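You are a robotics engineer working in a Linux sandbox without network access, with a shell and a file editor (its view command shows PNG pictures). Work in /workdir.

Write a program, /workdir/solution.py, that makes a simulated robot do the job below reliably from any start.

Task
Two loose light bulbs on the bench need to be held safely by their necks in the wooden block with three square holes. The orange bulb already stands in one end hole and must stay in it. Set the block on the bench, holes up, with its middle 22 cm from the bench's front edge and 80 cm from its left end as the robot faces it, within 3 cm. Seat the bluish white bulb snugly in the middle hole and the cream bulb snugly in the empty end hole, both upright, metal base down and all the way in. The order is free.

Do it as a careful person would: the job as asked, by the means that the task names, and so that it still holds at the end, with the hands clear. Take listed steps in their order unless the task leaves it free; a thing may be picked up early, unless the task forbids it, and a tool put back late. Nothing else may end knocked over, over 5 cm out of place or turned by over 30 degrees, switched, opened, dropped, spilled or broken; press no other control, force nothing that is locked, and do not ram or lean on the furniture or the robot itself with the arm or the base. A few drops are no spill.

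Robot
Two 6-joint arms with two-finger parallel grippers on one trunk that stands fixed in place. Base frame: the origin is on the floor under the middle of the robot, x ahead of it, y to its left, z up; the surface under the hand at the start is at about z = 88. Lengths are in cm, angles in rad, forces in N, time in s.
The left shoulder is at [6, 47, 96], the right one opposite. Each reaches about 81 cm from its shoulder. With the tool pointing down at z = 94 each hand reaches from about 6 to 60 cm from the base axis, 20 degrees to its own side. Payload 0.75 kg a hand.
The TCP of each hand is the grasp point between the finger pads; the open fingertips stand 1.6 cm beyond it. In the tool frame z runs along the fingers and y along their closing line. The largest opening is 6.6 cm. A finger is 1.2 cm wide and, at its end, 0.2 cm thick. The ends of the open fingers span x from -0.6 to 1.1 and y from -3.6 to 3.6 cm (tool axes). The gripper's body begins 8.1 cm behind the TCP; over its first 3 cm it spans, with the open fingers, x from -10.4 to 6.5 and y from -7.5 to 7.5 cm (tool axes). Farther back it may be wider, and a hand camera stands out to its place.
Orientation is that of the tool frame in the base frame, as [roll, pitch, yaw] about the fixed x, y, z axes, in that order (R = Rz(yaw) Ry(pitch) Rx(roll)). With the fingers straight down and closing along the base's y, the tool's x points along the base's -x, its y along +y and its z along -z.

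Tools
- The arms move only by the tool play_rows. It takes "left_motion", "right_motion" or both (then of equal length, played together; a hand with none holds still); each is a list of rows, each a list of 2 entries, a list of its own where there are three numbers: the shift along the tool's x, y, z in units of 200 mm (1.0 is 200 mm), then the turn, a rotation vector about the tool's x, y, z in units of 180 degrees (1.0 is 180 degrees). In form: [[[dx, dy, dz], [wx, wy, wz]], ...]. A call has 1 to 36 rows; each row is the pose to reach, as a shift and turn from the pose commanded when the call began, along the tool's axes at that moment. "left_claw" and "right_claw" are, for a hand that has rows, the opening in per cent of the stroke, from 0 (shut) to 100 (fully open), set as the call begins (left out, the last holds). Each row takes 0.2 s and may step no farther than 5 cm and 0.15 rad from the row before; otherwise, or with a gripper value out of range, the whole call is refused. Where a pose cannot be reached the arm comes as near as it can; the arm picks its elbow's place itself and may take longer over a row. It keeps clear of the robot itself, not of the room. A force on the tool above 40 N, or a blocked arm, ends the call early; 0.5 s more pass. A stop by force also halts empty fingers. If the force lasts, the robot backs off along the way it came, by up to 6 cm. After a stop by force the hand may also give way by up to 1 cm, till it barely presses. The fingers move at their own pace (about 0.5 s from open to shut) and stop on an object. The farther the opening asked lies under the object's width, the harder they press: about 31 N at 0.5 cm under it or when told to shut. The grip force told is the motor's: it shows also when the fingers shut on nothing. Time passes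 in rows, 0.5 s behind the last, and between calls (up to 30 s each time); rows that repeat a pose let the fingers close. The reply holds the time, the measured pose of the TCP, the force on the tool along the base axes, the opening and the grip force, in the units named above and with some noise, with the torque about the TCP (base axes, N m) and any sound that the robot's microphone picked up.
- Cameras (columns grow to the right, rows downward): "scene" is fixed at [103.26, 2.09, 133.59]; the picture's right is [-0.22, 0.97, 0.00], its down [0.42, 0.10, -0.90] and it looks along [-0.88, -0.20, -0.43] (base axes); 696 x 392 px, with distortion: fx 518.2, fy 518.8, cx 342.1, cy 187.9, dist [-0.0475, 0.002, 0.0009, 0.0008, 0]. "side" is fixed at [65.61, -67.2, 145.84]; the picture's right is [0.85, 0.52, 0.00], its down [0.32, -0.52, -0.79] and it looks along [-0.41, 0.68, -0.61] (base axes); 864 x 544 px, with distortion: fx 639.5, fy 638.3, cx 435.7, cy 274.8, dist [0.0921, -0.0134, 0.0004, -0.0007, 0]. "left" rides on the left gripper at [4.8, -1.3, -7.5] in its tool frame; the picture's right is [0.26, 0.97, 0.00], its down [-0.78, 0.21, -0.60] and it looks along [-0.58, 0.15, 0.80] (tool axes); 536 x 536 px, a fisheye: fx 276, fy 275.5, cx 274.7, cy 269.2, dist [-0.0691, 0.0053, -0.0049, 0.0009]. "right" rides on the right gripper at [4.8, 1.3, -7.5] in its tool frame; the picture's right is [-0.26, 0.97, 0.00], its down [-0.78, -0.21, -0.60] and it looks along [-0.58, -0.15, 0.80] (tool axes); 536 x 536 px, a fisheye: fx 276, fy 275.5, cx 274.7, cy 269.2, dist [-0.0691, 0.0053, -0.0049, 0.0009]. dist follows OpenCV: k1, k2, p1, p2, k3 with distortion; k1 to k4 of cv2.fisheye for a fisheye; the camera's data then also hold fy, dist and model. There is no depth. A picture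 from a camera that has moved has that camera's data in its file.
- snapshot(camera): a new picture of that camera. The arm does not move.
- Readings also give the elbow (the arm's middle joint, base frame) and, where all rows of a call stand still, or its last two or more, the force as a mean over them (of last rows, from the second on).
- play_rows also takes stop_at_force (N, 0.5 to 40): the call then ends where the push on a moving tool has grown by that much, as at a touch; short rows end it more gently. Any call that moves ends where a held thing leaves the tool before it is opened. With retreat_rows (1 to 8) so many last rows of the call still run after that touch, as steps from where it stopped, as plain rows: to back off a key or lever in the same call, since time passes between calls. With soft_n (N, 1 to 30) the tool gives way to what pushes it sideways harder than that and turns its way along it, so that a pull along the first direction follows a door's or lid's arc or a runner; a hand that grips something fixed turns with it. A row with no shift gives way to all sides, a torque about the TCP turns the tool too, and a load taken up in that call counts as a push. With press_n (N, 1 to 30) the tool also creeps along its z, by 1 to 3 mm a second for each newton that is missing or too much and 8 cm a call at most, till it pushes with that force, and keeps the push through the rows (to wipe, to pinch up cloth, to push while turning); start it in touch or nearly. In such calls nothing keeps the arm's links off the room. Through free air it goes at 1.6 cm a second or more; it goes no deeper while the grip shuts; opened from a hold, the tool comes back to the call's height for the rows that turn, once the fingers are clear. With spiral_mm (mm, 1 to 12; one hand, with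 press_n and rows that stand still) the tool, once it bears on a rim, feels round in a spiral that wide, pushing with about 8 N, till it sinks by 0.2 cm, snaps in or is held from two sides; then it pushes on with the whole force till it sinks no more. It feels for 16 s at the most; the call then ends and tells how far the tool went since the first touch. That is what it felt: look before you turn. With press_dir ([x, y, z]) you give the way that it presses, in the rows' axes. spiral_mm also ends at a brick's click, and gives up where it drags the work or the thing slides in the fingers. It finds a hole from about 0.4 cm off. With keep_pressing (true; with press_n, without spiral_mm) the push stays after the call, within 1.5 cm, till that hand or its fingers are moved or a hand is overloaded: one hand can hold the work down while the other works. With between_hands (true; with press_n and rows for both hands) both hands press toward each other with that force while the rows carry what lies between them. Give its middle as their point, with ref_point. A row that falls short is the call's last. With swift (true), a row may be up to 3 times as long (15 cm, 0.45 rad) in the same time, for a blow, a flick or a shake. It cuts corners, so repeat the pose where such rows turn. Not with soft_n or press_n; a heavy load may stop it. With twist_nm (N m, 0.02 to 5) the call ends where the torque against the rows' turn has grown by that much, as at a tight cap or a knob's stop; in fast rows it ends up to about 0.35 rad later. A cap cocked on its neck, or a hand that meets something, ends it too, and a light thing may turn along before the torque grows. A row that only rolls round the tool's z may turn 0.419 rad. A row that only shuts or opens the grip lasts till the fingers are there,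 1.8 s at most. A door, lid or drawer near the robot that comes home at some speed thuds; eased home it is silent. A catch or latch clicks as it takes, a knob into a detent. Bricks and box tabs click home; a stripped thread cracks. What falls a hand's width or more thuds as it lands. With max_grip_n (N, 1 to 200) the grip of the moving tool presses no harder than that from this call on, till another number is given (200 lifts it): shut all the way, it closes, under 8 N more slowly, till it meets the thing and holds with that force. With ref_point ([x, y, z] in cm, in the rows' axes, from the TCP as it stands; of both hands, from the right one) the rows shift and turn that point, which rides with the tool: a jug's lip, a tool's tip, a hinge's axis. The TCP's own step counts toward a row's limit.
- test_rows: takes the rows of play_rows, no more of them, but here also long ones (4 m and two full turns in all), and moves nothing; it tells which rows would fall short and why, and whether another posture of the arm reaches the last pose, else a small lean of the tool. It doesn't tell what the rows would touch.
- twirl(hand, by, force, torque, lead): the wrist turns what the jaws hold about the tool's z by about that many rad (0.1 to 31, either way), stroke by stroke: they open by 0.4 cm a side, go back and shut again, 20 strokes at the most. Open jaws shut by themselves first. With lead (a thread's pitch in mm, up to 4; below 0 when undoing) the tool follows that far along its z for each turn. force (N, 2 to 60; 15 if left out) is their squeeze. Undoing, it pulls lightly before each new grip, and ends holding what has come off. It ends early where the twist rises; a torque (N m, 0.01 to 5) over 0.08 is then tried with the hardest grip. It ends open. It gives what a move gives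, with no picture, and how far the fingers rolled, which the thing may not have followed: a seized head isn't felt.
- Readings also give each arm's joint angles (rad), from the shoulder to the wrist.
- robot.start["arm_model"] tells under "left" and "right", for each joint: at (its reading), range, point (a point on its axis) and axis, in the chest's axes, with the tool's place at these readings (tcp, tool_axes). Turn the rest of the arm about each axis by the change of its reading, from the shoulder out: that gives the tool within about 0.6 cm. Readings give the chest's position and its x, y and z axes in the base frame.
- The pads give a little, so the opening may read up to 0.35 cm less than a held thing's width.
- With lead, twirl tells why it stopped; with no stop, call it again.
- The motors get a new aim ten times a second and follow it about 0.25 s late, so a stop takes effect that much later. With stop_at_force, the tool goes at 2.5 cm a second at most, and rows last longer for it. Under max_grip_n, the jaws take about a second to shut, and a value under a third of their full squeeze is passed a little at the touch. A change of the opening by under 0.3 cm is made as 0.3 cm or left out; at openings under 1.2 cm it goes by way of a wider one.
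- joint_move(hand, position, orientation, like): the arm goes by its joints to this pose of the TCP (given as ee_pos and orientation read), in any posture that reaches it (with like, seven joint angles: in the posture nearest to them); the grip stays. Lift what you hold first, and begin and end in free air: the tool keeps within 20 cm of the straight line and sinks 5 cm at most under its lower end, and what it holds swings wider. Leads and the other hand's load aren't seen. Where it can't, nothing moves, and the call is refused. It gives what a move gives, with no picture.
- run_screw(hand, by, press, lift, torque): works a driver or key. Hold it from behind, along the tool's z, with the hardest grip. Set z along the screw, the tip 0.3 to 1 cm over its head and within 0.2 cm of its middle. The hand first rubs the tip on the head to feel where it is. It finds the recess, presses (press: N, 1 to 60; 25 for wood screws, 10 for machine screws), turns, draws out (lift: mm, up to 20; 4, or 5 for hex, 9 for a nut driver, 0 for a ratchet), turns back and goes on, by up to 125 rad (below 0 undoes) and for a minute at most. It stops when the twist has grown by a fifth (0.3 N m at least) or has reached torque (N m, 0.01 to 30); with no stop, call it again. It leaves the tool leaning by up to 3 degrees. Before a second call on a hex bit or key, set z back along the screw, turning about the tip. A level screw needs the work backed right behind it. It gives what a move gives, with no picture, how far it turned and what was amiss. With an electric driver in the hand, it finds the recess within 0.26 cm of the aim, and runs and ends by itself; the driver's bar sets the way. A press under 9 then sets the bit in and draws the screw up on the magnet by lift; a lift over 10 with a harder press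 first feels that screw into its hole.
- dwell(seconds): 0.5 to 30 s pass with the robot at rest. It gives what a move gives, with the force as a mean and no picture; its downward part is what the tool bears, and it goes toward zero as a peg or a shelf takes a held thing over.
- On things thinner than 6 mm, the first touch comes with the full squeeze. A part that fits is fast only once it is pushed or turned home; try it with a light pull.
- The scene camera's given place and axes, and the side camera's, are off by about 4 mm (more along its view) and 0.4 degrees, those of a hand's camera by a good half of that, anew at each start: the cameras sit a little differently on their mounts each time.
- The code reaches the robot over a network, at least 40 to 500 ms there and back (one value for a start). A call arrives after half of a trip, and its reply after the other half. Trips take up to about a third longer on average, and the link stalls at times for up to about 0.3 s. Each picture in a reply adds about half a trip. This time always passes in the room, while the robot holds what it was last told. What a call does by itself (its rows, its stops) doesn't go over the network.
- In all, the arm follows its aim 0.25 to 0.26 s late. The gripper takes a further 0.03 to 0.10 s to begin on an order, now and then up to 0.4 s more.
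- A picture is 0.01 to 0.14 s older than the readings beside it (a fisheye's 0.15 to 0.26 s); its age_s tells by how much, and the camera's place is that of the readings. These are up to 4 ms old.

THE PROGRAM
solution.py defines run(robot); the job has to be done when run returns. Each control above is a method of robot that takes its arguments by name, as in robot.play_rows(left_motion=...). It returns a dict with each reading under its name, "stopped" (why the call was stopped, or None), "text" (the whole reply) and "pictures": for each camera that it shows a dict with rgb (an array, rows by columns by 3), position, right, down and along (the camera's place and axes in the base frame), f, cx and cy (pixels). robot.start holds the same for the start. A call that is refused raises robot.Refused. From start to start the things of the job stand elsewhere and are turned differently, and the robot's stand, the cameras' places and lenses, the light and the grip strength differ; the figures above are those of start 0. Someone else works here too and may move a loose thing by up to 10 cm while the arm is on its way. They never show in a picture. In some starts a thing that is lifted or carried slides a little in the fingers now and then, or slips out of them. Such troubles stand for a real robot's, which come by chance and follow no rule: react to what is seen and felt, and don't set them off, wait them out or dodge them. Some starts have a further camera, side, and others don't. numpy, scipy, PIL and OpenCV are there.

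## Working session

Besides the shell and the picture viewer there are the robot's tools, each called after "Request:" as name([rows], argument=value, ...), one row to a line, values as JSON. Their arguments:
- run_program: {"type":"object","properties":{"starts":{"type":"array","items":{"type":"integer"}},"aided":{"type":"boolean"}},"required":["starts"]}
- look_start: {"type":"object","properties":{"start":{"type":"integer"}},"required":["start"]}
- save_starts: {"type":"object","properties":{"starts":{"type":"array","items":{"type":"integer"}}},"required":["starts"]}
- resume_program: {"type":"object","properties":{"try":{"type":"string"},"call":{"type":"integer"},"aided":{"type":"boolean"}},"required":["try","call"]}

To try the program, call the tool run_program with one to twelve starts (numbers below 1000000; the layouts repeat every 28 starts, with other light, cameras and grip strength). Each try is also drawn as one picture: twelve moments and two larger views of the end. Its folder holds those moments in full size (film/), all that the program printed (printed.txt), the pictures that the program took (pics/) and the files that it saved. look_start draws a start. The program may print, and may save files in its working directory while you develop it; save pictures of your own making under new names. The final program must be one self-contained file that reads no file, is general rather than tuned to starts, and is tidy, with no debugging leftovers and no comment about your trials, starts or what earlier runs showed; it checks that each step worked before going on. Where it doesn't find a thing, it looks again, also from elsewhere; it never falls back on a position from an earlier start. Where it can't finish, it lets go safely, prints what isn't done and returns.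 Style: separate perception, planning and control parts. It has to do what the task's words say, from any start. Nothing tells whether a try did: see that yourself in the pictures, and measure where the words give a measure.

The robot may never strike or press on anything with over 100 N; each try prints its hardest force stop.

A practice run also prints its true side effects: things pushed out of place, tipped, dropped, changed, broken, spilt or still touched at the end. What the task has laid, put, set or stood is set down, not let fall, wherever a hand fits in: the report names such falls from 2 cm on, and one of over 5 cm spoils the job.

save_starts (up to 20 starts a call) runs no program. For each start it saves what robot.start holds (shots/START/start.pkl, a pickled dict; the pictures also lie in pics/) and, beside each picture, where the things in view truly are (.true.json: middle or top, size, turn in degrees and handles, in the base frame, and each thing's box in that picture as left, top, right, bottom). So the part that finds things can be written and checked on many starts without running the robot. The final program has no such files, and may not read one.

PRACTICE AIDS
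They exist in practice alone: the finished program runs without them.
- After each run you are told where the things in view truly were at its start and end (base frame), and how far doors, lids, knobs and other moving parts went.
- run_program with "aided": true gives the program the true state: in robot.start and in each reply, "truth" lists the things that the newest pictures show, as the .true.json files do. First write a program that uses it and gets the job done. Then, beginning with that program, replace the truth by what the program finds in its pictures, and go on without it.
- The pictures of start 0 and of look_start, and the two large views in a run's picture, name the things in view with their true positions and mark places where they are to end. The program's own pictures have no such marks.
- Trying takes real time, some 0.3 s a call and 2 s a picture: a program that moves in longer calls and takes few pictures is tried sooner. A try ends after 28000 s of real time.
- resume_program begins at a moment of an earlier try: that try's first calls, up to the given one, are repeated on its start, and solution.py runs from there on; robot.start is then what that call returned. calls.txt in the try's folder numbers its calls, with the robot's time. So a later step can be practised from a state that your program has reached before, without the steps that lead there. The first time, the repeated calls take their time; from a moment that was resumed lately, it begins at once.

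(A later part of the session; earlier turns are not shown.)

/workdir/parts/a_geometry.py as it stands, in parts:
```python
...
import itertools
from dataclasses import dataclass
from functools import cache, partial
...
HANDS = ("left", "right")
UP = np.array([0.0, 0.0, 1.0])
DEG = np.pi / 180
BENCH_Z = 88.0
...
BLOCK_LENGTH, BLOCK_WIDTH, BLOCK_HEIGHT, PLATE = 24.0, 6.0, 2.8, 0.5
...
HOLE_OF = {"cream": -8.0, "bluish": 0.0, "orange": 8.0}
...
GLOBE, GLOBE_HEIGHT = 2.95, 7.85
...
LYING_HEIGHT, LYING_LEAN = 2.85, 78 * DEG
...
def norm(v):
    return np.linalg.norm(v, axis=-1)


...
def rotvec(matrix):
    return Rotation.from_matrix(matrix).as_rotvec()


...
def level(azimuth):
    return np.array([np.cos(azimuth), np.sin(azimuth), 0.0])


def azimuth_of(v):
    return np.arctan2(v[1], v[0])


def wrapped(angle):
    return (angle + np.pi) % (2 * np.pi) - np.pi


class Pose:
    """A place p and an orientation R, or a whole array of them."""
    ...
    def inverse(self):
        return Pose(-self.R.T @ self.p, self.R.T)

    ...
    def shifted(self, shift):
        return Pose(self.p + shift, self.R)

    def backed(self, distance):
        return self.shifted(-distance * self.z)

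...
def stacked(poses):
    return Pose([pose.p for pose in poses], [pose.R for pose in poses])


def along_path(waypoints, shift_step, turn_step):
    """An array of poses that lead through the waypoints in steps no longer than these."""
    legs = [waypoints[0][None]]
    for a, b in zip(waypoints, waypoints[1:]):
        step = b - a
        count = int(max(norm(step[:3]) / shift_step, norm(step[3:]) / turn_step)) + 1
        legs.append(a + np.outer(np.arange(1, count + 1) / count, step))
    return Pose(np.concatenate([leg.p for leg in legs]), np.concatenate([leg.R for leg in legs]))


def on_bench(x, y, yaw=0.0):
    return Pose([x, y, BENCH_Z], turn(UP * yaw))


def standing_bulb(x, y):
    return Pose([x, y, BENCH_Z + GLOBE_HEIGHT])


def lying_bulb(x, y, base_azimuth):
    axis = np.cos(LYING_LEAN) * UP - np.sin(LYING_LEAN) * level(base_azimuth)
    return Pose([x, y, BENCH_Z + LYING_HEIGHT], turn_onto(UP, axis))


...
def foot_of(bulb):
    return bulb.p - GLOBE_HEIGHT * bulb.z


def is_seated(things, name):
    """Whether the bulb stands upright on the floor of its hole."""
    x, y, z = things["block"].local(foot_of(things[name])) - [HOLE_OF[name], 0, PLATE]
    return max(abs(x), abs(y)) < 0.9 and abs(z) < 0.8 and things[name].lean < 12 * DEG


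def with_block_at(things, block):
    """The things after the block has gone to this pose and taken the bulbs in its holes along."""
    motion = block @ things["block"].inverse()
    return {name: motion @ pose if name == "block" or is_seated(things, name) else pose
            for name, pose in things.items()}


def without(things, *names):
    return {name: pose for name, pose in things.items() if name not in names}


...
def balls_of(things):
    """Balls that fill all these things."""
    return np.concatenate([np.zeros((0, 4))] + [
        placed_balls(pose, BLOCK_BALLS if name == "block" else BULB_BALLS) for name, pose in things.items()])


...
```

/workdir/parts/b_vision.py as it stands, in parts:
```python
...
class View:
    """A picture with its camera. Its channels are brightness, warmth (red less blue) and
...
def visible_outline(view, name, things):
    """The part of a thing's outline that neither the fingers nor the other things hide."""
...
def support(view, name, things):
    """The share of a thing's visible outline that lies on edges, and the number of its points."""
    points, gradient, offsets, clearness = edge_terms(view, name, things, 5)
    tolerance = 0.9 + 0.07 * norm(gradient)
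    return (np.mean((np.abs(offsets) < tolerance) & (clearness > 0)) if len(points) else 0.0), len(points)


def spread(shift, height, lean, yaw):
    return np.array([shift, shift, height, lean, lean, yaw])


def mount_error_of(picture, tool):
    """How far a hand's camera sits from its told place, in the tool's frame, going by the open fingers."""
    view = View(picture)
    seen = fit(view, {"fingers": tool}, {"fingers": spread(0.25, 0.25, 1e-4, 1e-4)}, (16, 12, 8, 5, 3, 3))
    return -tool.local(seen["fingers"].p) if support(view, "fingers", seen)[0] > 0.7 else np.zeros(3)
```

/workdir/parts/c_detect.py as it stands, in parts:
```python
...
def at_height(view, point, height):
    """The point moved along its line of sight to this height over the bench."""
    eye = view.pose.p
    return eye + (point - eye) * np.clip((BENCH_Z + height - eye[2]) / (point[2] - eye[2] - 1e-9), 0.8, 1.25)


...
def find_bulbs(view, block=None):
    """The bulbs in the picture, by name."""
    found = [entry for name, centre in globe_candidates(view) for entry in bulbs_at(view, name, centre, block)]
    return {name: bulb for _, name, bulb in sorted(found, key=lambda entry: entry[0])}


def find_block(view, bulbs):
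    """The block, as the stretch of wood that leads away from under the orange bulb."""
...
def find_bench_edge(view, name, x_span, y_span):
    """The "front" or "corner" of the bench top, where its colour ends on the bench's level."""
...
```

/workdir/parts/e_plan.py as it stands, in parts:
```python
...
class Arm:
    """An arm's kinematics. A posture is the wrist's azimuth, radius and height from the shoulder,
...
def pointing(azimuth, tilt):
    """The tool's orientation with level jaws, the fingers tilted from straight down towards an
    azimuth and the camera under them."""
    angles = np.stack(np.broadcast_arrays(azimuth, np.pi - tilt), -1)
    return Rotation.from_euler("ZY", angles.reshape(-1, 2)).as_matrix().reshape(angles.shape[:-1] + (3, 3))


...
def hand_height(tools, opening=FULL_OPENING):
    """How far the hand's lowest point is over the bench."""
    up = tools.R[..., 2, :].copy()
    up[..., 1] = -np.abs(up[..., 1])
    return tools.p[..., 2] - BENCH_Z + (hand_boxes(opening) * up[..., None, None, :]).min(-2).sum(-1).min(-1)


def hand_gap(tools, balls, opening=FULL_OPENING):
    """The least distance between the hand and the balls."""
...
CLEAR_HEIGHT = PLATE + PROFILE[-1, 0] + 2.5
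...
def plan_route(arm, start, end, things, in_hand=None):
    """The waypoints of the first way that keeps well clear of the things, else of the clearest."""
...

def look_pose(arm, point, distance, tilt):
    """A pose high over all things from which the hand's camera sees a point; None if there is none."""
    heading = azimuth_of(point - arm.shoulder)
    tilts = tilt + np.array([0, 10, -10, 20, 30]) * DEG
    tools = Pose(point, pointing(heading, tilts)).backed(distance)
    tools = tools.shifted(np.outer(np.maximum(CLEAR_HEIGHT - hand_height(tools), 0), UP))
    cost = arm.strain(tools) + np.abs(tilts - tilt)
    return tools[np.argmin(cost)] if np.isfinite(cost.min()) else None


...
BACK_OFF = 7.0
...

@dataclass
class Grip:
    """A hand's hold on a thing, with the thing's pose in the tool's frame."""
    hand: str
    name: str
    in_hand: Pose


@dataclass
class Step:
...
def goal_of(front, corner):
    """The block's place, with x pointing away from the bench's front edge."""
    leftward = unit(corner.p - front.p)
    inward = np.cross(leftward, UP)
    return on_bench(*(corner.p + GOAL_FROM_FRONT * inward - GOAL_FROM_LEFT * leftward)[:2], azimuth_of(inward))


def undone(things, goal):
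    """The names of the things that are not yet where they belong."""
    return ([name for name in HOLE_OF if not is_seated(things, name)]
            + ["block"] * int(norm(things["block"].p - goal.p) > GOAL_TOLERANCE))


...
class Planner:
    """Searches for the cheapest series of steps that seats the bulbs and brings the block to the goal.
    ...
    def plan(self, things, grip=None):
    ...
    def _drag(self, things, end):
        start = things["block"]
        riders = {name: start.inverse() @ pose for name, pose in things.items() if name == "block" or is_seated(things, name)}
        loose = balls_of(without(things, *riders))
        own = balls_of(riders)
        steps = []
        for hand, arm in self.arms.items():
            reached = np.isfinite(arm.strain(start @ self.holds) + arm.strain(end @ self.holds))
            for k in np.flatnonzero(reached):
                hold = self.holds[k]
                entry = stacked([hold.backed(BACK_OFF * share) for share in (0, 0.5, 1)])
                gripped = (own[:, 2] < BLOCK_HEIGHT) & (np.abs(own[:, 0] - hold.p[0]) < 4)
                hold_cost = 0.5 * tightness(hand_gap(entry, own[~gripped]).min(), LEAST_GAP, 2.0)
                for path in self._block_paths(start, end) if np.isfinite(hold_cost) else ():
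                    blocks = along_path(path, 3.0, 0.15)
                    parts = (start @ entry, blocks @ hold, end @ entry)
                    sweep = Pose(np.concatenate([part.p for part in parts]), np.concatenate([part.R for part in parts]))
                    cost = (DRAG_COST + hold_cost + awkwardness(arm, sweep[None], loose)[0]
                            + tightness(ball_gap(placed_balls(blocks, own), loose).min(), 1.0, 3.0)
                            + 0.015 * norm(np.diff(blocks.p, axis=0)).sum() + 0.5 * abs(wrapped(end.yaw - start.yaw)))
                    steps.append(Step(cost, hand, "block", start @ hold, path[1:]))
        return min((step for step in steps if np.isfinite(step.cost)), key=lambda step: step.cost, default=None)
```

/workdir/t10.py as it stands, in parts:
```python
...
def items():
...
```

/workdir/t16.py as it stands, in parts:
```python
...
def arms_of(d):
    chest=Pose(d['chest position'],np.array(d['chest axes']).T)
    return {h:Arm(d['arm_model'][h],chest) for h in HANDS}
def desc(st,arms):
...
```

```bash
cd /workdir && cat > parts/d_world.py <<'E'


# ======================================================================================
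# Perception: keeping track of the things and of the hands' true places
# ======================================================================================

THINGS = ("block", *HOLE_OF)
ROUGH, FINE = 2.0, 0.35
SHORT_SEARCH, LONG_SEARCH = (8, 5, 3, 3), (24, 18, 13, 9, 6, 4, 3, 3)
CLEAR_SUPPORT = 0.85


def at_rest(name, pose, block, doubt):
    """The nearest pose in which the thing can rest, and how far it may be from that."""
    x, y, _ = pose.p
    if name == "block":
        return on_bench(x, y, pose.yaw), spread(doubt, 0.02, 0.1 * DEG, 4 * DEG * doubt)
    if abs(pose.lean - LYING_LEAN) < 14 * DEG:
        return lying_bulb(x, y, azimuth_of(-pose.z)), spread(doubt, 0.25, 3 * DEG, 10 * DEG)
    if pose.lean > 10 * DEG:
        return pose, spread(doubt, doubt, 8 * DEG, 8 * DEG)
    for seat in () if block is None else (seated_bulb(block, hole) for hole in HOLE_OF):
        if norm(seat.p[:2] - (x, y)) < 2.6:
            return seat, spread(doubt, 0.15, 1.5 * DEG, 1e-3)
    return standing_bulb(x, y), spread(doubt, 0.03, 0.2 * DEG, 1e-3)


class World:
    """Where the things are believed to be, and how far each hand is from its readings."""

    def __init__(self):
        self.things, self.doubt, self.missing = {}, {}, set(THINGS)
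        self.grip = None
        self.shift = {hand: np.zeros(3) for hand in HANDS}
        self.twist = {hand: np.eye(3) for hand in HANDS}
        self.checked_at = dict.fromkeys(HANDS)

    def true_tool(self, hand, told):
        return Pose(told.p + self.shift[hand], told.R @ self.twist[hand])

    def told_tool(self, hand, true):
        return Pose(true.p - self.shift[hand], true.R @ self.twist[hand].T)

    def carry(self, told):
        """Move the held thing along with the hand."""
        pose = self.true_tool(self.grip.hand, told) @ self.grip.in_hand
        if self.grip.name == "block":
            self.things = with_block_at(self.things, on_bench(*pose.p[:2], pose.yaw))
        else:
            self.things[self.grip.name] = pose

    def aim(self, view, camera):
        """Give a hand's view its corrected pose."""
        view.pose = view.told
        if camera in HANDS:
            view.pose = self.true_tool(camera, view.tool) @ view.tool.inverse() @ view.told

    def update(self, view, camera):
        """Take in a picture, and return the names of the things that it shows."""
        held = [self.grip.name] if self.grip and self.grip.name != "block" else []
        things, shares = self._track(view, camera, self.things, self.doubt, held)
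        unclear = {name for name in THINGS if name not in held and shares.get(name, (name not in self.missing,))[0] < GOOD_SUPPORT}
        if unclear:
            found = self._detect(view, things, unclear)
            if found:
                doubt = {**self.doubt, **dict.fromkeys(found, ROUGH)}
                things, shares = self._track(view, camera, {**self.things, **found}, doubt, held)
                self.doubt.update({name: ROUGH for name in found if shares.get(name, (0,))[0] >= GOOD_SUPPORT})
        seen = {name for name, (share, _) in shares.items() if share >= GOOD_SUPPORT}
        self._adopt({name: things[name] for name in seen})
        self.missing -= seen
        if camera in HANDS:
            self.missing |= {name for name, (share, count) in shares.items() if share < 0.35 and count >= 60}
            self.doubt.update({name: FINE for name in seen if norm(things[name].p - view.pose.p) < 35})
            if seen:
                true = view.true_tool()
                self.shift[camera], self.twist[camera] = true.p - view.tool.p, view.tool.R.T @ true.R
                self.checked_at[camera] = view.tool
            if self.grip and self.grip.hand == camera:
                seen |= self._measure_grip(view, seen)
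        return seen

    def _adopt(self, fitted):
        if "block" in fitted:
            block = at_rest("block", fitted["block"], None, 0)[0]
            self.things = with_block_at(self.things, block) if "block" in self.things else {**self.things, "block": block}
        for name, pose in without(fitted, "block").items():
            self.things[name] = at_rest(name, pose, self.things.get("block"), 0)[0]

    def _camera_spread(self, view, camera):
        if camera not in HANDS:
            return spread(0.45, 0.45, 0.45 * DEG, 0.45 * DEG)
        if self.checked_at[camera] is None:
            return spread(0.4, 0.8, 3 * DEG, 3 * DEG)
        step = view.tool - self.checked_at[camera]
        moved = min(norm(step[:3]) / 25 + norm(step[3:]), 1)
        return spread(0.2 + 0.4 * moved, 0.2 + 0.4 * moved, (0.6 + 1.4 * moved) * DEG, (0.6 + 1.4 * moved) * DEG)

    def _track(self, view, camera, things, doubt, held):
        """Fit the camera and the things in view together. Returns the things, and for those in view
        the share of their outline that the picture supports and the outline's number of points."""
        rests = {name: at_rest(name, pose, things.get("block"), doubt[name]) for name, pose in without(things, *held).items()}
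        priors = {**things, **{name: pose for name, (pose, _) in rests.items()}}

        def in_view(poses):
            return [name for name in rests if (not view.fisheye or norm(poses[name].p - view.pose.p) < HAND_SIGHT)
                    and len(visible_outline(view, name, poses).points) >= (50 if name == "block" else 28)]

        def attempt(names, reaches):
            self.aim(view, camera)
            spreads = {"camera": self._camera_spread(view, camera), **{name: rests[name][1] for name in names}}
            poses = fit(view, priors, spreads, reaches) if names else priors
            shares = {name: support(view, name, poses) for name in in_view(poses)}
            merit = sum(count * max(share - 0.45, 0) for share, count in shares.values())
            return merit, view.pose, poses, shares

        self.aim(view, camera)
        names = in_view(priors)
        tries = [attempt(names, SHORT_SEARCH)]
        if any(share < CLEAR_SUPPORT for share, _ in tries[0][3].values()):
            tries.append(attempt(names, LONG_SEARCH if view.fisheye else LONG_SEARCH[2:]))
            shares = max(tries, key=lambda result: result[0])[3]
            supported = [name for name in names if shares.get(name, (0,))[0] >= GOOD_SUPPORT]
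            if supported != names:
                tries = [result for result in tries if supported] + [attempt(supported, LONG_SEARCH[2:])]
        _, view.pose, poses, shares = max(tries, key=lambda result: result[0])
        return poses, shares

    def _detect(self, view, things, unclear):
        bulbs = find_bulbs(view, None if "block" in unclear else things["block"])
        found = {name: pose if pose.lean > 10 * DEG else Pose(at_height(view, pose.p, GLOBE_HEIGHT + PLATE * (name == "orange")))
                 for name, pose in bulbs.items() if name in unclear}
        if "block" in unclear and "orange" in bulbs:
            block = find_block(view, bulbs)
            found.update({"block": block} if block else {})
        return found

    def _measure_grip(self, view, seen):
        """Find how the held thing sits in the hand; returns its name if the picture shows that."""
        name, to_tool = self.grip.name, view.true_tool().inverse()
        if name == "block":
            self.grip.in_hand = to_tool @ self.things["block"]
            return set()
        camera, view.pose = view.pose, to_tool @ view.pose
        others = {other: to_tool @ self.things[other] for other in seen & {"block"}}
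        best_share, best = GOOD_SUPPORT, None
        for slide, swing in itertools.product((0, 0.7, -0.7), np.array([0, 7, -7, 16, -16, 28, -28]) * DEG):
            guess = self.grip.in_hand + np.r_[-slide * self.grip.in_hand.z, 0, swing, 0]
            things = fit(view, {**others, name: guess}, {name: np.array([0.35, 0.15, 0.35, 2 * DEG, 4 * DEG, 2 * DEG])},
                         LONG_SEARCH[2:])
            share, count = support(view, name, things)
            if count >= 30 and share > best_share + 0.03:
                best_share, best = share, things[name]
            if best_share > CLEAR_SUPPORT:
                break
        view.pose = camera
        self.grip.in_hand = best or self.grip.in_hand
        self.carry(view.tool)
        return {name} if best else set()
E
cat > parts/f_control.py <<'E'


# ======================================================================================
# Control
# ======================================================================================

FAST, CARRY, SLOW = 2.6, 1.6, 0.7  # cm a row
ROWS_PER_CALL = 22
BULB_GRIP_N, BLOCK_GRIP_N = 15, 25
GRIP_WIDTHS = {"block": (5.5, 6.35), **dict.fromkeys(HOLE_OF, (4.9, 6.0))}


class Trouble(Exception):
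    """A step can't go on as planned."""


class Machine:
    """The robot's calls, in terms of the tool's poses as the motors read them."""

    def __init__(self, robot):
        self.robot = robot
        self.readings = dict(robot.start)
        pictures = self.readings["pictures"]
        self.fixed_cameras = [camera for camera in pictures if camera not in HANDS]
        self.mount_errors = {hand: mount_error_of(pictures[hand], self.tool(hand)) for hand in HANDS}

    def tool(self, hand):
        orientation = Rotation.from_euler("xyz", self.readings[f"{hand}_orientation"])
        return Pose(self.readings[f"{hand}_ee_pos"], orientation.as_matrix())

    def opening(self, hand):
        return self.readings[f"{hand}_opening"]

    def view(self, camera, reply=None):
        picture = (reply or self.robot.snapshot(camera=camera))["pictures"][camera]
        if camera in HANDS:
            return View(picture, self.tool(camera), self.opening(camera), self.mount_errors[camera])
        return View(picture)

    def play(self, hand, poses, **options):
        """Go through an array of poses, and return why that was stopped, if it was."""
        steps = self.tool(hand).inverse() @ poses
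        rows = np.stack([steps.p / 20, rotvec(steps.R) / np.pi], 1).tolist()
        try:
            reply = self.robot.play_rows(**{f"{hand}_motion": rows + rows[-1:]}, **options)
        except self.robot.Refused as refusal:
            raise Trouble(f"a move was refused: {refusal}") from refusal
        self.readings.update(reply)
        return reply["stopped"]

    def follow(self, hand, waypoints, speed, corrections=1):
        """Move through the waypoints. The soft joints rest a little off, which corrections make up for."""
        poses = along_path([self.tool(hand), *waypoints], speed, 0.05 + 0.03 * speed)[1:]
        opening, stops = self.opening(hand), 0
        while len(poses.p):
            stopped = self.play(hand, poses[:ROWS_PER_CALL])
            if self.opening(hand) < opening - 1:
                raise Trouble("the held thing slipped out")
            stops += bool(stopped)
            if stops > (0 if speed <= SLOW else 2):
                raise Trouble(f"a move was stopped: {stopped}")
            here = self.tool(hand)
            misses = [norm((poses[k] - here) * [1, 1, 1, 15, 15, 15]) for k in range(min(ROWS_PER_CALL, len(poses.p)))]
            poses = poses[np.argmin(misses) if stopped else ROWS_PER_CALL:]
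            if len(poses.p):
                lead_in = along_path([here, poses[0]], 1.5 * speed, 0.14)[1:]
                poses = joined([lead_in, poses[1:]])
        for _ in range(corrections):
            miss = waypoints[-1] - self.tool(hand)
            if norm(miss[:3]) > 0.08 or norm(miss[3:]) > 0.7 * DEG:
                self.follow(hand, waypoints[-1:], speed, 0)

    def set_jaws(self, hand, percent, force):
        self.play(hand, stacked([self.tool(hand)] * 5), max_grip_n=force, **{f"{hand}_claw": percent})
E
cat > parts/g_job.py <<'E'


# ======================================================================================
# The job
# ======================================================================================

MOST_ROUNDS = 40
SEARCH_SPOTS = {"left": [(42, 12), (42, -8), (36, 30), (55, 10)], "right": [(42, -22), (46, -4), (36, -40), (56, -25)]}


class Job:
    """Looks, plans, takes the plan's first step, and so on till nothing is left to do."""

    def __init__(self, robot):
        self.machine = Machine(robot)
        self.world = World()
        start = robot.start
        chest = Pose(start["chest position"], np.transpose(start["chest axes"]))
        self.arms = {hand: Arm(start["arm_model"][hand], chest) for hand in HANDS}
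        self.parked = set()
        self.planned_for = {}
        self.goal = None

    # ---- moving and looking ----

    def tool(self, hand):
        return self.world.true_tool(hand, self.machine.tool(hand))

    def move(self, hand, waypoints, speed, corrections=1):
        self.parked.discard(hand)
        try:
            self.machine.follow(hand, [self.world.told_tool(hand, pose) for pose in waypoints], speed, corrections)
        finally:
            if self.world.grip and self.world.grip.hand == hand:
                self.world.carry(self.machine.tool(hand))

    def route(self, hand, end):
        grip = self.world.grip if self.world.grip and self.world.grip.hand == hand else None
        things = without(self.world.things, grip and grip.name)
        waypoints = plan_route(self.arms[hand], self.tool(hand), end, things, grip and grip.in_hand)
        if waypoints is None:
            raise Trouble("there is no free way for the arm")
        return waypoints[1:]

    def travel(self, hand, end):
        """Take the empty hand anywhere, with the other one out of its way."""
        self.park(next(other for other in HANDS if other != hand))
        self.move(hand, self.route(hand, end), FAST)

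    def park(self, hand):
        if hand not in self.parked:
            self.move(hand, self.route(hand, parking_pose(self.arms[hand])), FAST, corrections=0)
            self.parked.add(hand)

    def look(self, camera):
        return self.world.update(self.machine.view(camera), camera)

    def look_at(self, hand, point, distance=16, tilt=25 * DEG):
        pose = look_pose(self.arms[hand], np.asarray(point, float), distance, tilt)
        if pose is None:
            return None
        self.travel(hand, pose)
        return self.machine.view(hand)

    def watch(self, hand, *needed, slack=1.5):
        """Look with the hand, and make sure that the things are still where the plan has them."""
        seen = self.look(hand)
        if not seen >= set(needed):
            seen |= self.look(hand)
        held = self.world.grip and self.world.grip.name
        self.world.missing |= set(needed) - seen - {held}
        if self.world.missing or not seen >= set(needed):
            raise Trouble(f"not seen where expected: {', '.join(self.world.missing | set(needed) - seen)}")
        moved = [name for name, pose in without(self.planned_for, held).items()
                 if norm((self.world.things[name] - pose)[:3]) > slack or norm(self.world.things[name].z - pose.z) > 0.35
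                 or name == "block" and abs(wrapped(self.world.things[name].yaw - pose.yaw)) > 8 * DEG]
        if moved:
            raise Trouble(f"elsewhere than planned for: {', '.join(moved)}")

    def close_in(self, hand, aim, needed, tolerance):
        """Move and look by turns, till the tool is at the pose that aim gives for the things as seen."""
        for _ in range(4):
            self.move(hand, [aim()], SLOW, corrections=2)
            self.watch(hand, *needed)
            miss = aim() - self.tool(hand)
            if norm(miss[:3]) < tolerance and norm(miss[3:]) < 3 * DEG:
                return
        if norm(miss[:3]) > 2.5 * tolerance:
            raise Trouble("the hand doesn't get to its aim")

    # ---- finding the things and the goal ----

    def find_missing(self):
        """Look with the fixed cameras, then with the hands from place to place, till all is found."""
        for hand in HANDS if self.world.missing else ():
            self.park(hand)
        for camera in self.machine.fixed_cameras:
            if self.world.missing:
                self.look(camera)
        last_seen = [(min(HANDS, key=lambda hand: norm(self.arms[hand].shoulder - pose.p)), pose.p[:2])
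                     for name, pose in self.world.things.items() if name in self.world.missing]
        sweep = [(hand, spots[k]) for k in range(4) for hand, spots in SEARCH_SPOTS.items()]
        for hand, spot in last_seen + sweep:
            view = self.world.missing and self.look_at(hand, [*spot, BENCH_Z + 4], distance=22)
            if view:
                self.world.update(view, hand)
        if self.world.missing:
            raise Trouble(f"not found: {', '.join(self.world.missing)}")

    def measure_edge(self, name, places):
        """Find an edge of the bench from high up at one of the places, then measure it from close by."""
        for x, y in places:
            for distance, span in ((24, 24), (7, 5)):
                view = self.look_at("left", [x, y, BENCH_Z], distance, 15 * DEG)
                edge = None
                if view:
                    self.world.aim(view, "left")
                    edge = find_bench_edge(view, name, (x - span, x + span), (y - span, y + span) if name == "corner" else (y, y + 0.1))
                if edge is None:
                    break
                x, y, _ = edge.p
            else:
                return edge
        raise Trouble(f"the bench's {name} is not found")

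    def find_goal(self):
        """Check the left hand against the things that it can see, and measure the bench with it."""
        nearest = min((self.world.things[name].p for name in HOLE_OF), key=lambda p: norm(p - self.arms["left"].shoulder))
        for distance in (22, 13):
            view = self.look_at("left", nearest, distance, 35 * DEG)
            if view:
                self.world.update(view, "left")
        front = self.measure_edge("front", [(30, 15), (36, 5), (26, 25)])
        corner = self.measure_edge("corner", [(front.p[0], y) for y in (85, 70, 100)])
        self.goal = goal_of(front, corner)

    # ---- the steps ----

    def take(self, step):
        """Grip the step's thing, steering by the hand's camera."""
        hand, name = step.hand, step.name
        planned = self.world.things[name]

        def aim(distance):
            now = self.world.things[name]
            tool = now @ planned.inverse() @ step.take if name == "block" else step.take.shifted(now.p - planned.p)
            return tool.backed(distance)

        self.travel(hand, hovering(aim(BACK_OFF)))
        self.watch(hand, name, slack=1.0)
        self.move(hand, [aim(BACK_OFF)], CARRY)
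        self.watch(hand, name)
        self.close_in(hand, partial(aim, 3.8), [name], 0.22)
        self.move(hand, [aim(1.8)], SLOW)
        self.move(hand, [aim(0)], SLOW)
        self.machine.set_jaws(hand, 0, BLOCK_GRIP_N if name == "block" else BULB_GRIP_N)
        in_hand = self.tool(hand).inverse() @ self.world.things[name]
        self.world.grip = Grip(hand, name, in_hand if name == "block" else in_hand.shifted([0, -in_hand.p[1], 0]))
        if not self.holding():
            raise Trouble(f"the grip missed: {name}")

    def holding(self):
        least, most = GRIP_WIDTHS[self.world.grip.name]
        return least < self.machine.opening(self.world.grip.hand) < most

    def let_go(self):
        hand, self.world.grip = self.world.grip.hand, None
        self.machine.set_jaws(hand, 100, BLOCK_GRIP_N)
        self.world.settle()
        self.move(hand, [self.tool(hand).backed(BACK_OFF)], SLOW, corrections=0)
        return self.look(hand)

    def lift_bulb(self, step):
        self.take(step)
        self.watch(step.hand, step.name)
        self.move(step.hand, [self.tool(step.hand).shifted(1.2 * UP)], SLOW)
        self.watch(step.hand, step.name)

    def put_bulb(self, step):
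        """Carry the held bulb over its place, line it up, lower it till it stands, and let go."""
        hand, name, place = step.hand, step.name, step.path[-1]
        seat = is_seated({**self.world.things, name: place}, name)
        needed, depth = ([name, "block"], BLOCK_HEIGHT - PLATE) if seat else ([name], 0)

        def target():
            return Pose(seated_bulb(self.world.things["block"], name).p, place.R) if seat else place

        def aim(height):
            return target().shifted(height * UP) @ self.world.grip.in_hand.inverse()

        def foot_offset():
            return foot_of(self.world.things[name]) - foot_of(target())

        for leg in in_legs([self.tool(hand), *self.route(hand, aim(depth + 1.3))]):
            self.move(hand, leg, CARRY)
            self.watch(hand, name)
        self.close_in(hand, partial(aim, depth + 0.6), needed, 0.15 if seat else 0.4)
        if seat:
            for height in (depth, depth - 0.8):
                self.move(hand, [aim(height)], SLOW)
            self.watch(hand, *needed)
            if foot_offset()[2] > depth - 0.3 or norm(foot_offset()[:2]) > 0.7:
                self.move(hand, [aim(depth + 1.3)], SLOW)
                raise Trouble("the bulb's base didn't enter the hole")
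        self.move(hand, [aim(0.5)], SLOW)
        for _ in range(3):
            self.move(hand, [aim(-0.15 if seat else -0.35)], SLOW, corrections=0)
            self.watch(hand, *needed)
            if foot_offset()[2] < 0.15:
                break
        if foot_offset()[2] > 0.6 or self.world.things[name].lean > 7 * DEG:
            self.move(hand, [aim(depth + 1.3)], SLOW)
            raise Trouble("the bulb doesn't stand upright on its base")
        if name not in self.let_go():
            self.world.missing.add(name)

    def drag_block(self, step):
        """Slide the block along the bench by one of its collars."""
        self.take(step)
        hand, hold = step.hand, self.world.grip.in_hand.inverse()
        self.planned_for = {name: pose for name, pose in self.world.things.items()
                            if name != "block" and not is_seated(self.world.things, name)}
        for leg in in_legs([self.world.things["block"], *step.path]):
            self.move(hand, [block @ hold for block in leg], 1.5 * SLOW)
            self.watch(hand)
            if not self.holding():
                raise Trouble("the block slipped out")
        miss = step.path[-1].p - self.world.things["block"].p
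        if 0.3 < norm(miss) < 3:
            self.move(hand, [self.tool(hand).shifted(miss)], SLOW)
        if "block" not in self.let_go():
            self.world.missing.add("block")

    def recover(self):
        """After trouble: keep a bulb that is still held, and else draw the open hand back."""
        grip = self.world.grip
        if grip and (grip.name == "block" or not self.holding()):
            self.world.missing.add(grip.name)
            self.let_go()
        for hand in HANDS if not self.world.grip else ():
            if hand_gap(self.tool(hand), balls_of(self.world.things)) < 1.0:
                self.move(hand, [self.tool(hand).backed(BACK_OFF / 2)], SLOW, corrections=0)

    # ---- the whole ----

    def check_result(self):
        """Look the block over from close by, clear the hands, and look once more."""
        block = self.world.things["block"].p
        unseen = set(THINGS)
        for hand in sorted(HANDS, key=lambda hand: (hand in self.parked, norm(self.arms[hand].shoulder - block))):
            view = unseen and self.look_at(hand, block + 4 * UP, 20, 35 * DEG)
            if view:
                unseen -= self.world.update(view, hand)
        for hand in HANDS:
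            self.park(hand)
        for camera in self.machine.fixed_cameras:
            unseen -= self.look(camera)
        self.world.missing |= unseen
        return not self.world.missing and not undone(self.world.things, self.goal)

    def next_round(self):
        """Do the next thing that is due; True once all is done."""
        self.find_missing()
        if self.goal is None:
            self.find_goal()
            return False
        grip = self.world.grip
        if not grip and not undone(self.world.things, self.goal):
            return self.check_result()
        self.planned_for = dict(self.world.things)
        steps = Planner(self.arms, self.goal).plan(self.world.things, grip)
        if not steps:
            raise Trouble("there is no way to reach the things")
        if grip:
            self.put_bulb(steps[0])
        elif steps[0].name == "block":
            self.drag_block(steps[0])
        else:
            self.lift_bulb(steps[0])
        if not self.world.grip:
            self.look(self.machine.fixed_cameras[0])
        return False

    def run(self):
        for camera in self.machine.fixed_cameras:
            self.world.update(self.machine.view(camera, self.machine.robot.start), camera)
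        for _ in range(MOST_ROUNDS):
            try:
                if self.next_round():
                    print("Done: the bulbs are seated and the block is at its place.")
                    return
            except Trouble as trouble:
                print(f"Planning anew: {trouble}.")
                with suppress(Trouble):
                    self.recover()
        print("Not done.")


def run(robot):
    Job(robot).run()
E
python3 - <<'E'
s=open('parts/a_geometry.py').read()
s=s.replace("from dataclasses import dataclass","from contextlib import suppress\nfrom dataclasses import dataclass")
s=s.replace('''def along_path(''','''def joined(arrays):
    return Pose(np.concatenate([poses.p for poses in arrays]), np.concatenate([poses.R for poses in arrays]))


def along_path(''')
s=s.replace("    return Pose(np.concatenate([leg.p for leg in legs]), np.concatenate([leg.R for leg in legs]))","    return joined(legs)")
s+='''

@dataclass
class Grip:
    """A hand's hold on a thing, with the thing's pose in the tool's frame."""
    hand: str
    name: str
    in_hand: Pose
'''
open('parts/a_geometry.py','w').write(s)
s=open('parts/e_plan.py').read()
s=s.replace(s[s.index("@dataclass\nclass Grip"):s.index("@dataclass\nclass Step")],"")
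s=s.replace('''                    parts = (start @ entry, blocks @ hold, end @ entry)
                    sweep = Pose(np.concatenate([part.p for part in parts]), np.concatenate([part.R for part in parts]))
''','''                    sweep = joined([start @ entry, blocks @ hold, end @ entry])
''')
s=s.replace('''def look_pose(''','''def in_legs(waypoints, length=13.0):
    """A path cut into legs, between which there is time for a look."""
    poses = along_path(waypoints, 1.0, 0.1)
    count = len(poses.p)
    return [[poses[k] for k in leg] for leg in np.array_split(np.arange(1, count), int(count / length) + 1)]


def hovering(tool):
    """The pose raised till the hand is over all things."""
    return tool.shifted(np.maximum(CLEAR_HEIGHT - hand_height(tool), 0)[..., None] * UP)


def parking_pose(arm):
    heading = -np.sign(arm.shoulder[1]) * 10 * DEG
    return Pose(arm.shoulder + 28 * level(heading) + 16 * UP, pointing(heading, 15 * DEG))


def look_pose(''')
s=s.replace('''    tools = Pose(point, pointing(heading, tilts)).backed(distance)
    tools = tools.shifted(np.outer(np.maximum(CLEAR_HEIGHT - hand_height(tools), 0), UP))
''','''    tools = hovering(Pose(point, pointing(heading, tilts)).backed(distance))
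''')
open('parts/e_plan.py','w').write(s)
s=open('parts/d_world.py').read()
s=s.replace('''    def aim(self, view, camera):''','''    def settle(self):
        """Take it that whatever was held has come to rest."""
        self._adopt(self.things)

    def aim(self, view, camera):''')
open('parts/d_world.py','w').write(s)
E
```

```text
(no output)
```

```bash
cd /workdir; wc -l parts/*; cat parts/a_geometry.py
```

```text
  244 parts/a_geometry.py
  361 parts/b_vision.py
  165 parts/c_detect.py
  163 parts/d_world.py
  355 parts/e_plan.py
   74 parts/f_control.py
  300 parts/g_job.py
 1662 total
"""Seat two light bulbs in a wooden block and set the block at its place on the bench.

The parts, in order: shapes, perception, planning, control, and the job itself.
Lengths are in cm, angles in rad, and places in the robot's base frame.
"""
import heapq
import itertools
from contextlib import suppress
from dataclasses import dataclass
from functools import cache, partial

import cv2
import numpy as np
from scipy import ndimage
from scipy.spatial.transform import Rotation

# ======================================================================================
# Shapes
# ======================================================================================

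HANDS = ("left", "right")
UP = np.array([0.0, 0.0, 1.0])
DEG = np.pi / 180
BENCH_Z = 88.0
FULL_OPENING = 6.6

# The block's frame lies under its middle, x along its length towards the orange bulb.
BLOCK_LENGTH, BLOCK_WIDTH, BLOCK_HEIGHT, PLATE = 24.0, 6.0, 2.8, 0.5
COLLAR, HOLE = 5.9, 3.1
HOLE_OF = {"cream": -8.0, "bluish": 0.0, "orange": 8.0}
BLOCK_BALLS = np.array([[x + a, b, 1.6, 1.3] for x in HOLE_OF.values()
                        for a in (-1.8, 0, 1.8) for b in (-1.8, 0, 1.8) if a or b])

# A bulb's frame lies in the centre of its globe, z pointing away from the metal base.
GLOBE, GLOBE_HEIGHT = 2.95, 7.85
BASE_RADIUS, BASE_LENGTH, FOOT_RADIUS, FOOT_CHAMFER = 1.25, 2.66, 1.16, 0.12
PROFILE = np.array([  # height over the foot, radius
    [2.7, 1.25], [3.85, 1.48], [4.8, 1.86], [5.85, 2.37], [6.55, 2.7], [7.3, 2.92], [8.0, 3.02],
    [8.75, 2.87], [9.5, 2.61], [10.1, 2.11], [10.6, 1.5], [10.9, 0.76], [11.0, 0.0]])
BULB_BALLS = np.array([[0, 0, z, radius] for z, radius in (
    (0, GLOBE), (-2.3, 2.15), (-3.7, 1.55), (-5.2, BASE_RADIUS), (-6.65, BASE_RADIUS))])
LYING_HEIGHT, LYING_LEAN = 2.85, 78 * DEG


def unit(v):
    v = np.asarray(v, float)
    return v / np.maximum(np.linalg.norm(v, axis=-1, keepdims=True), 1e-12)


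def norm(v):
    return np.linalg.norm(v, axis=-1)


def turn(rotvec):
    return Rotation.from_rotvec(rotvec).as_matrix()


def rotvec(matrix):
    return Rotation.from_matrix(matrix).as_rotvec()


def turn_onto(a, b):
    """The shortest turn that takes the direction a onto b."""
    axis = np.cross(a, b)
    return turn(unit(axis) * np.arctan2(norm(axis), np.dot(a, b)))


def level(azimuth):
    return np.array([np.cos(azimuth), np.sin(azimuth), 0.0])


def azimuth_of(v):
    return np.arctan2(v[1], v[0])


def wrapped(angle):
    return (angle + np.pi) % (2 * np.pi) - np.pi


class Pose:
    """A place p and an orientation R, or a whole array of them."""

    def __init__(self, p, R=np.eye(3)):
        shape = np.broadcast_shapes(np.shape(p)[:-1], np.shape(R)[:-2])
        self.p = np.broadcast_to(np.asarray(p, float), shape + (3,)).copy()
        self.R = np.broadcast_to(np.asarray(R, float), shape + (3, 3)).copy()

    def __getitem__(self, index):
        return Pose(self.p[index], self.R[index])

    def __matmul__(self, other):
        return Pose(self.p + (self.R @ other.p[..., None])[..., 0], self.R @ other.R)

    def __sub__(self, other):
        """The shift and the rotation vector that lead from other to self."""
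        return np.concatenate([self.p - other.p, rotvec(self.R @ other.R.T)])

    def __add__(self, step):
        return Pose(self.p + step[..., :3], turn(step[..., 3:]) @ self.R)

    def inverse(self):
        return Pose(-self.R.T @ self.p, self.R.T)

    def place(self, points):
        """Points of this frame in the outer one; an array of poses gives an array of results."""
        return np.asarray(points, float) @ self.R.swapaxes(-1, -2) + self._origin()

    def local(self, points):
        return (np.asarray(points, float) - self._origin()) @ self.R

    def _origin(self):
        return self.p if self.p.ndim == 1 else self.p[..., None, :]

    def shifted(self, shift):
        return Pose(self.p + shift, self.R)

    def backed(self, distance):
        return self.shifted(-distance * self.z)

    @property
    def z(self):
        return self.R[..., 2]

    @property
    def yaw(self):
        return azimuth_of(self.R[:, 0])

    @property
    def lean(self):
        return np.arccos(np.clip(self.R[2, 2], -1, 1))


def stacked(poses):
    return Pose([pose.p for pose in poses], [pose.R for pose in poses])


def joined(arrays):
    return Pose(np.concatenate([poses.p for poses in arrays]), np.concatenate([poses.R for poses in arrays]))


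def along_path(waypoints, shift_step, turn_step):
    """An array of poses that lead through the waypoints in steps no longer than these."""
    legs = [waypoints[0][None]]
    for a, b in zip(waypoints, waypoints[1:]):
        step = b - a
        count = int(max(norm(step[:3]) / shift_step, norm(step[3:]) / turn_step)) + 1
        legs.append(a + np.outer(np.arange(1, count + 1) / count, step))
    return joined(legs)


def on_bench(x, y, yaw=0.0):
    return Pose([x, y, BENCH_Z], turn(UP * yaw))


def standing_bulb(x, y):
    return Pose([x, y, BENCH_Z + GLOBE_HEIGHT])


def lying_bulb(x, y, base_azimuth):
    axis = np.cos(LYING_LEAN) * UP - np.sin(LYING_LEAN) * level(base_azimuth)
    return Pose([x, y, BENCH_Z + LYING_HEIGHT], turn_onto(UP, axis))


def seated_bulb(block, name):
    return Pose(block.place([HOLE_OF[name], 0, PLATE + GLOBE_HEIGHT]))


def foot_of(bulb):
    return bulb.p - GLOBE_HEIGHT * bulb.z


def is_seated(things, name):
    """Whether the bulb stands upright on the floor of its hole."""
    x, y, z = things["block"].local(foot_of(things[name])) - [HOLE_OF[name], 0, PLATE]
    return max(abs(x), abs(y)) < 0.9 and abs(z) < 0.8 and things[name].lean < 12 * DEG


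def with_block_at(things, block):
    """The things after the block has gone to this pose and taken the bulbs in its holes along."""
    motion = block @ things["block"].inverse()
    return {name: motion @ pose if name == "block" or is_seated(things, name) else pose
            for name, pose in things.items()}


def without(things, *names):
    return {name: pose for name, pose in things.items() if name not in names}


def placed_balls(pose, balls):
    """Balls, as rows of x, y, z and radius, taken from the pose's frame to the outer one."""
    centres = pose.place(balls[:, :3])
    return np.concatenate([centres, np.broadcast_to(balls[:, 3:], centres.shape[:-1] + (1,))], -1)


def bulb_balls(bulb):
    return placed_balls(bulb, BULB_BALLS)


def balls_of(things):
    """Balls that fill all these things."""
    return np.concatenate([np.zeros((0, 4))] + [
        placed_balls(pose, BLOCK_BALLS if name == "block" else BULB_BALLS) for name, pose in things.items()])


def block_boxes():
    """The plate and the bars of the collars, each as its low and high corner."""
    outer, inner = COLLAR / 2, HOLE / 2
    boxes = [[[-BLOCK_LENGTH / 2, -BLOCK_WIDTH / 2, 0], [BLOCK_LENGTH / 2, BLOCK_WIDTH / 2, PLATE]]]
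    for x, (a, b) in itertools.product(HOLE_OF.values(), [(-outer, -inner), (inner, outer)]):
        boxes.append([[x + a, -outer, PLATE], [x + b, outer, BLOCK_HEIGHT]])
        boxes.append([[x - inner, a, PLATE], [x + inner, b, BLOCK_HEIGHT]])
    return np.array(boxes, float)


def block_edges(spacing=0.45):
    """Points on the block's sharp edges, and the edges' directions there."""
    def square(x, half_x, half_y, z):
        return [np.array([x + a * half_x, b * half_y, z])
                for a, b in ((-1, -1), (1, -1), (1, 1), (-1, 1))]

    loops = [square(0, BLOCK_LENGTH / 2, BLOCK_WIDTH / 2, z) for z in (0, PLATE)]
    lines = []
    for x in HOLE_OF.values():
        loops += [square(x, side / 2, side / 2, BLOCK_HEIGHT) for side in (COLLAR, HOLE)]
        lines += [(top - (BLOCK_HEIGHT - PLATE) * UP, top) for top in loops[-2]]
    lines += [(loop[k - 1], loop[k]) for loop in loops for k in range(4)]
    points, directions = [], []
    for a, b in lines:
        count = int(norm(b - a) / spacing)
        points += list(np.linspace(a, b, count + 1)[1:-1])
        directions += [unit(b - a)] * (count - 1)
    return np.array(points), np.array(directions)


BLOCK_BOXES = block_boxes()
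BLOCK_EDGES = block_edges()


@dataclass
class Grip:
    """A hand's hold on a thing, with the thing's pose in the tool's frame."""
    hand: str
    name: str
    in_hand: Pose
```

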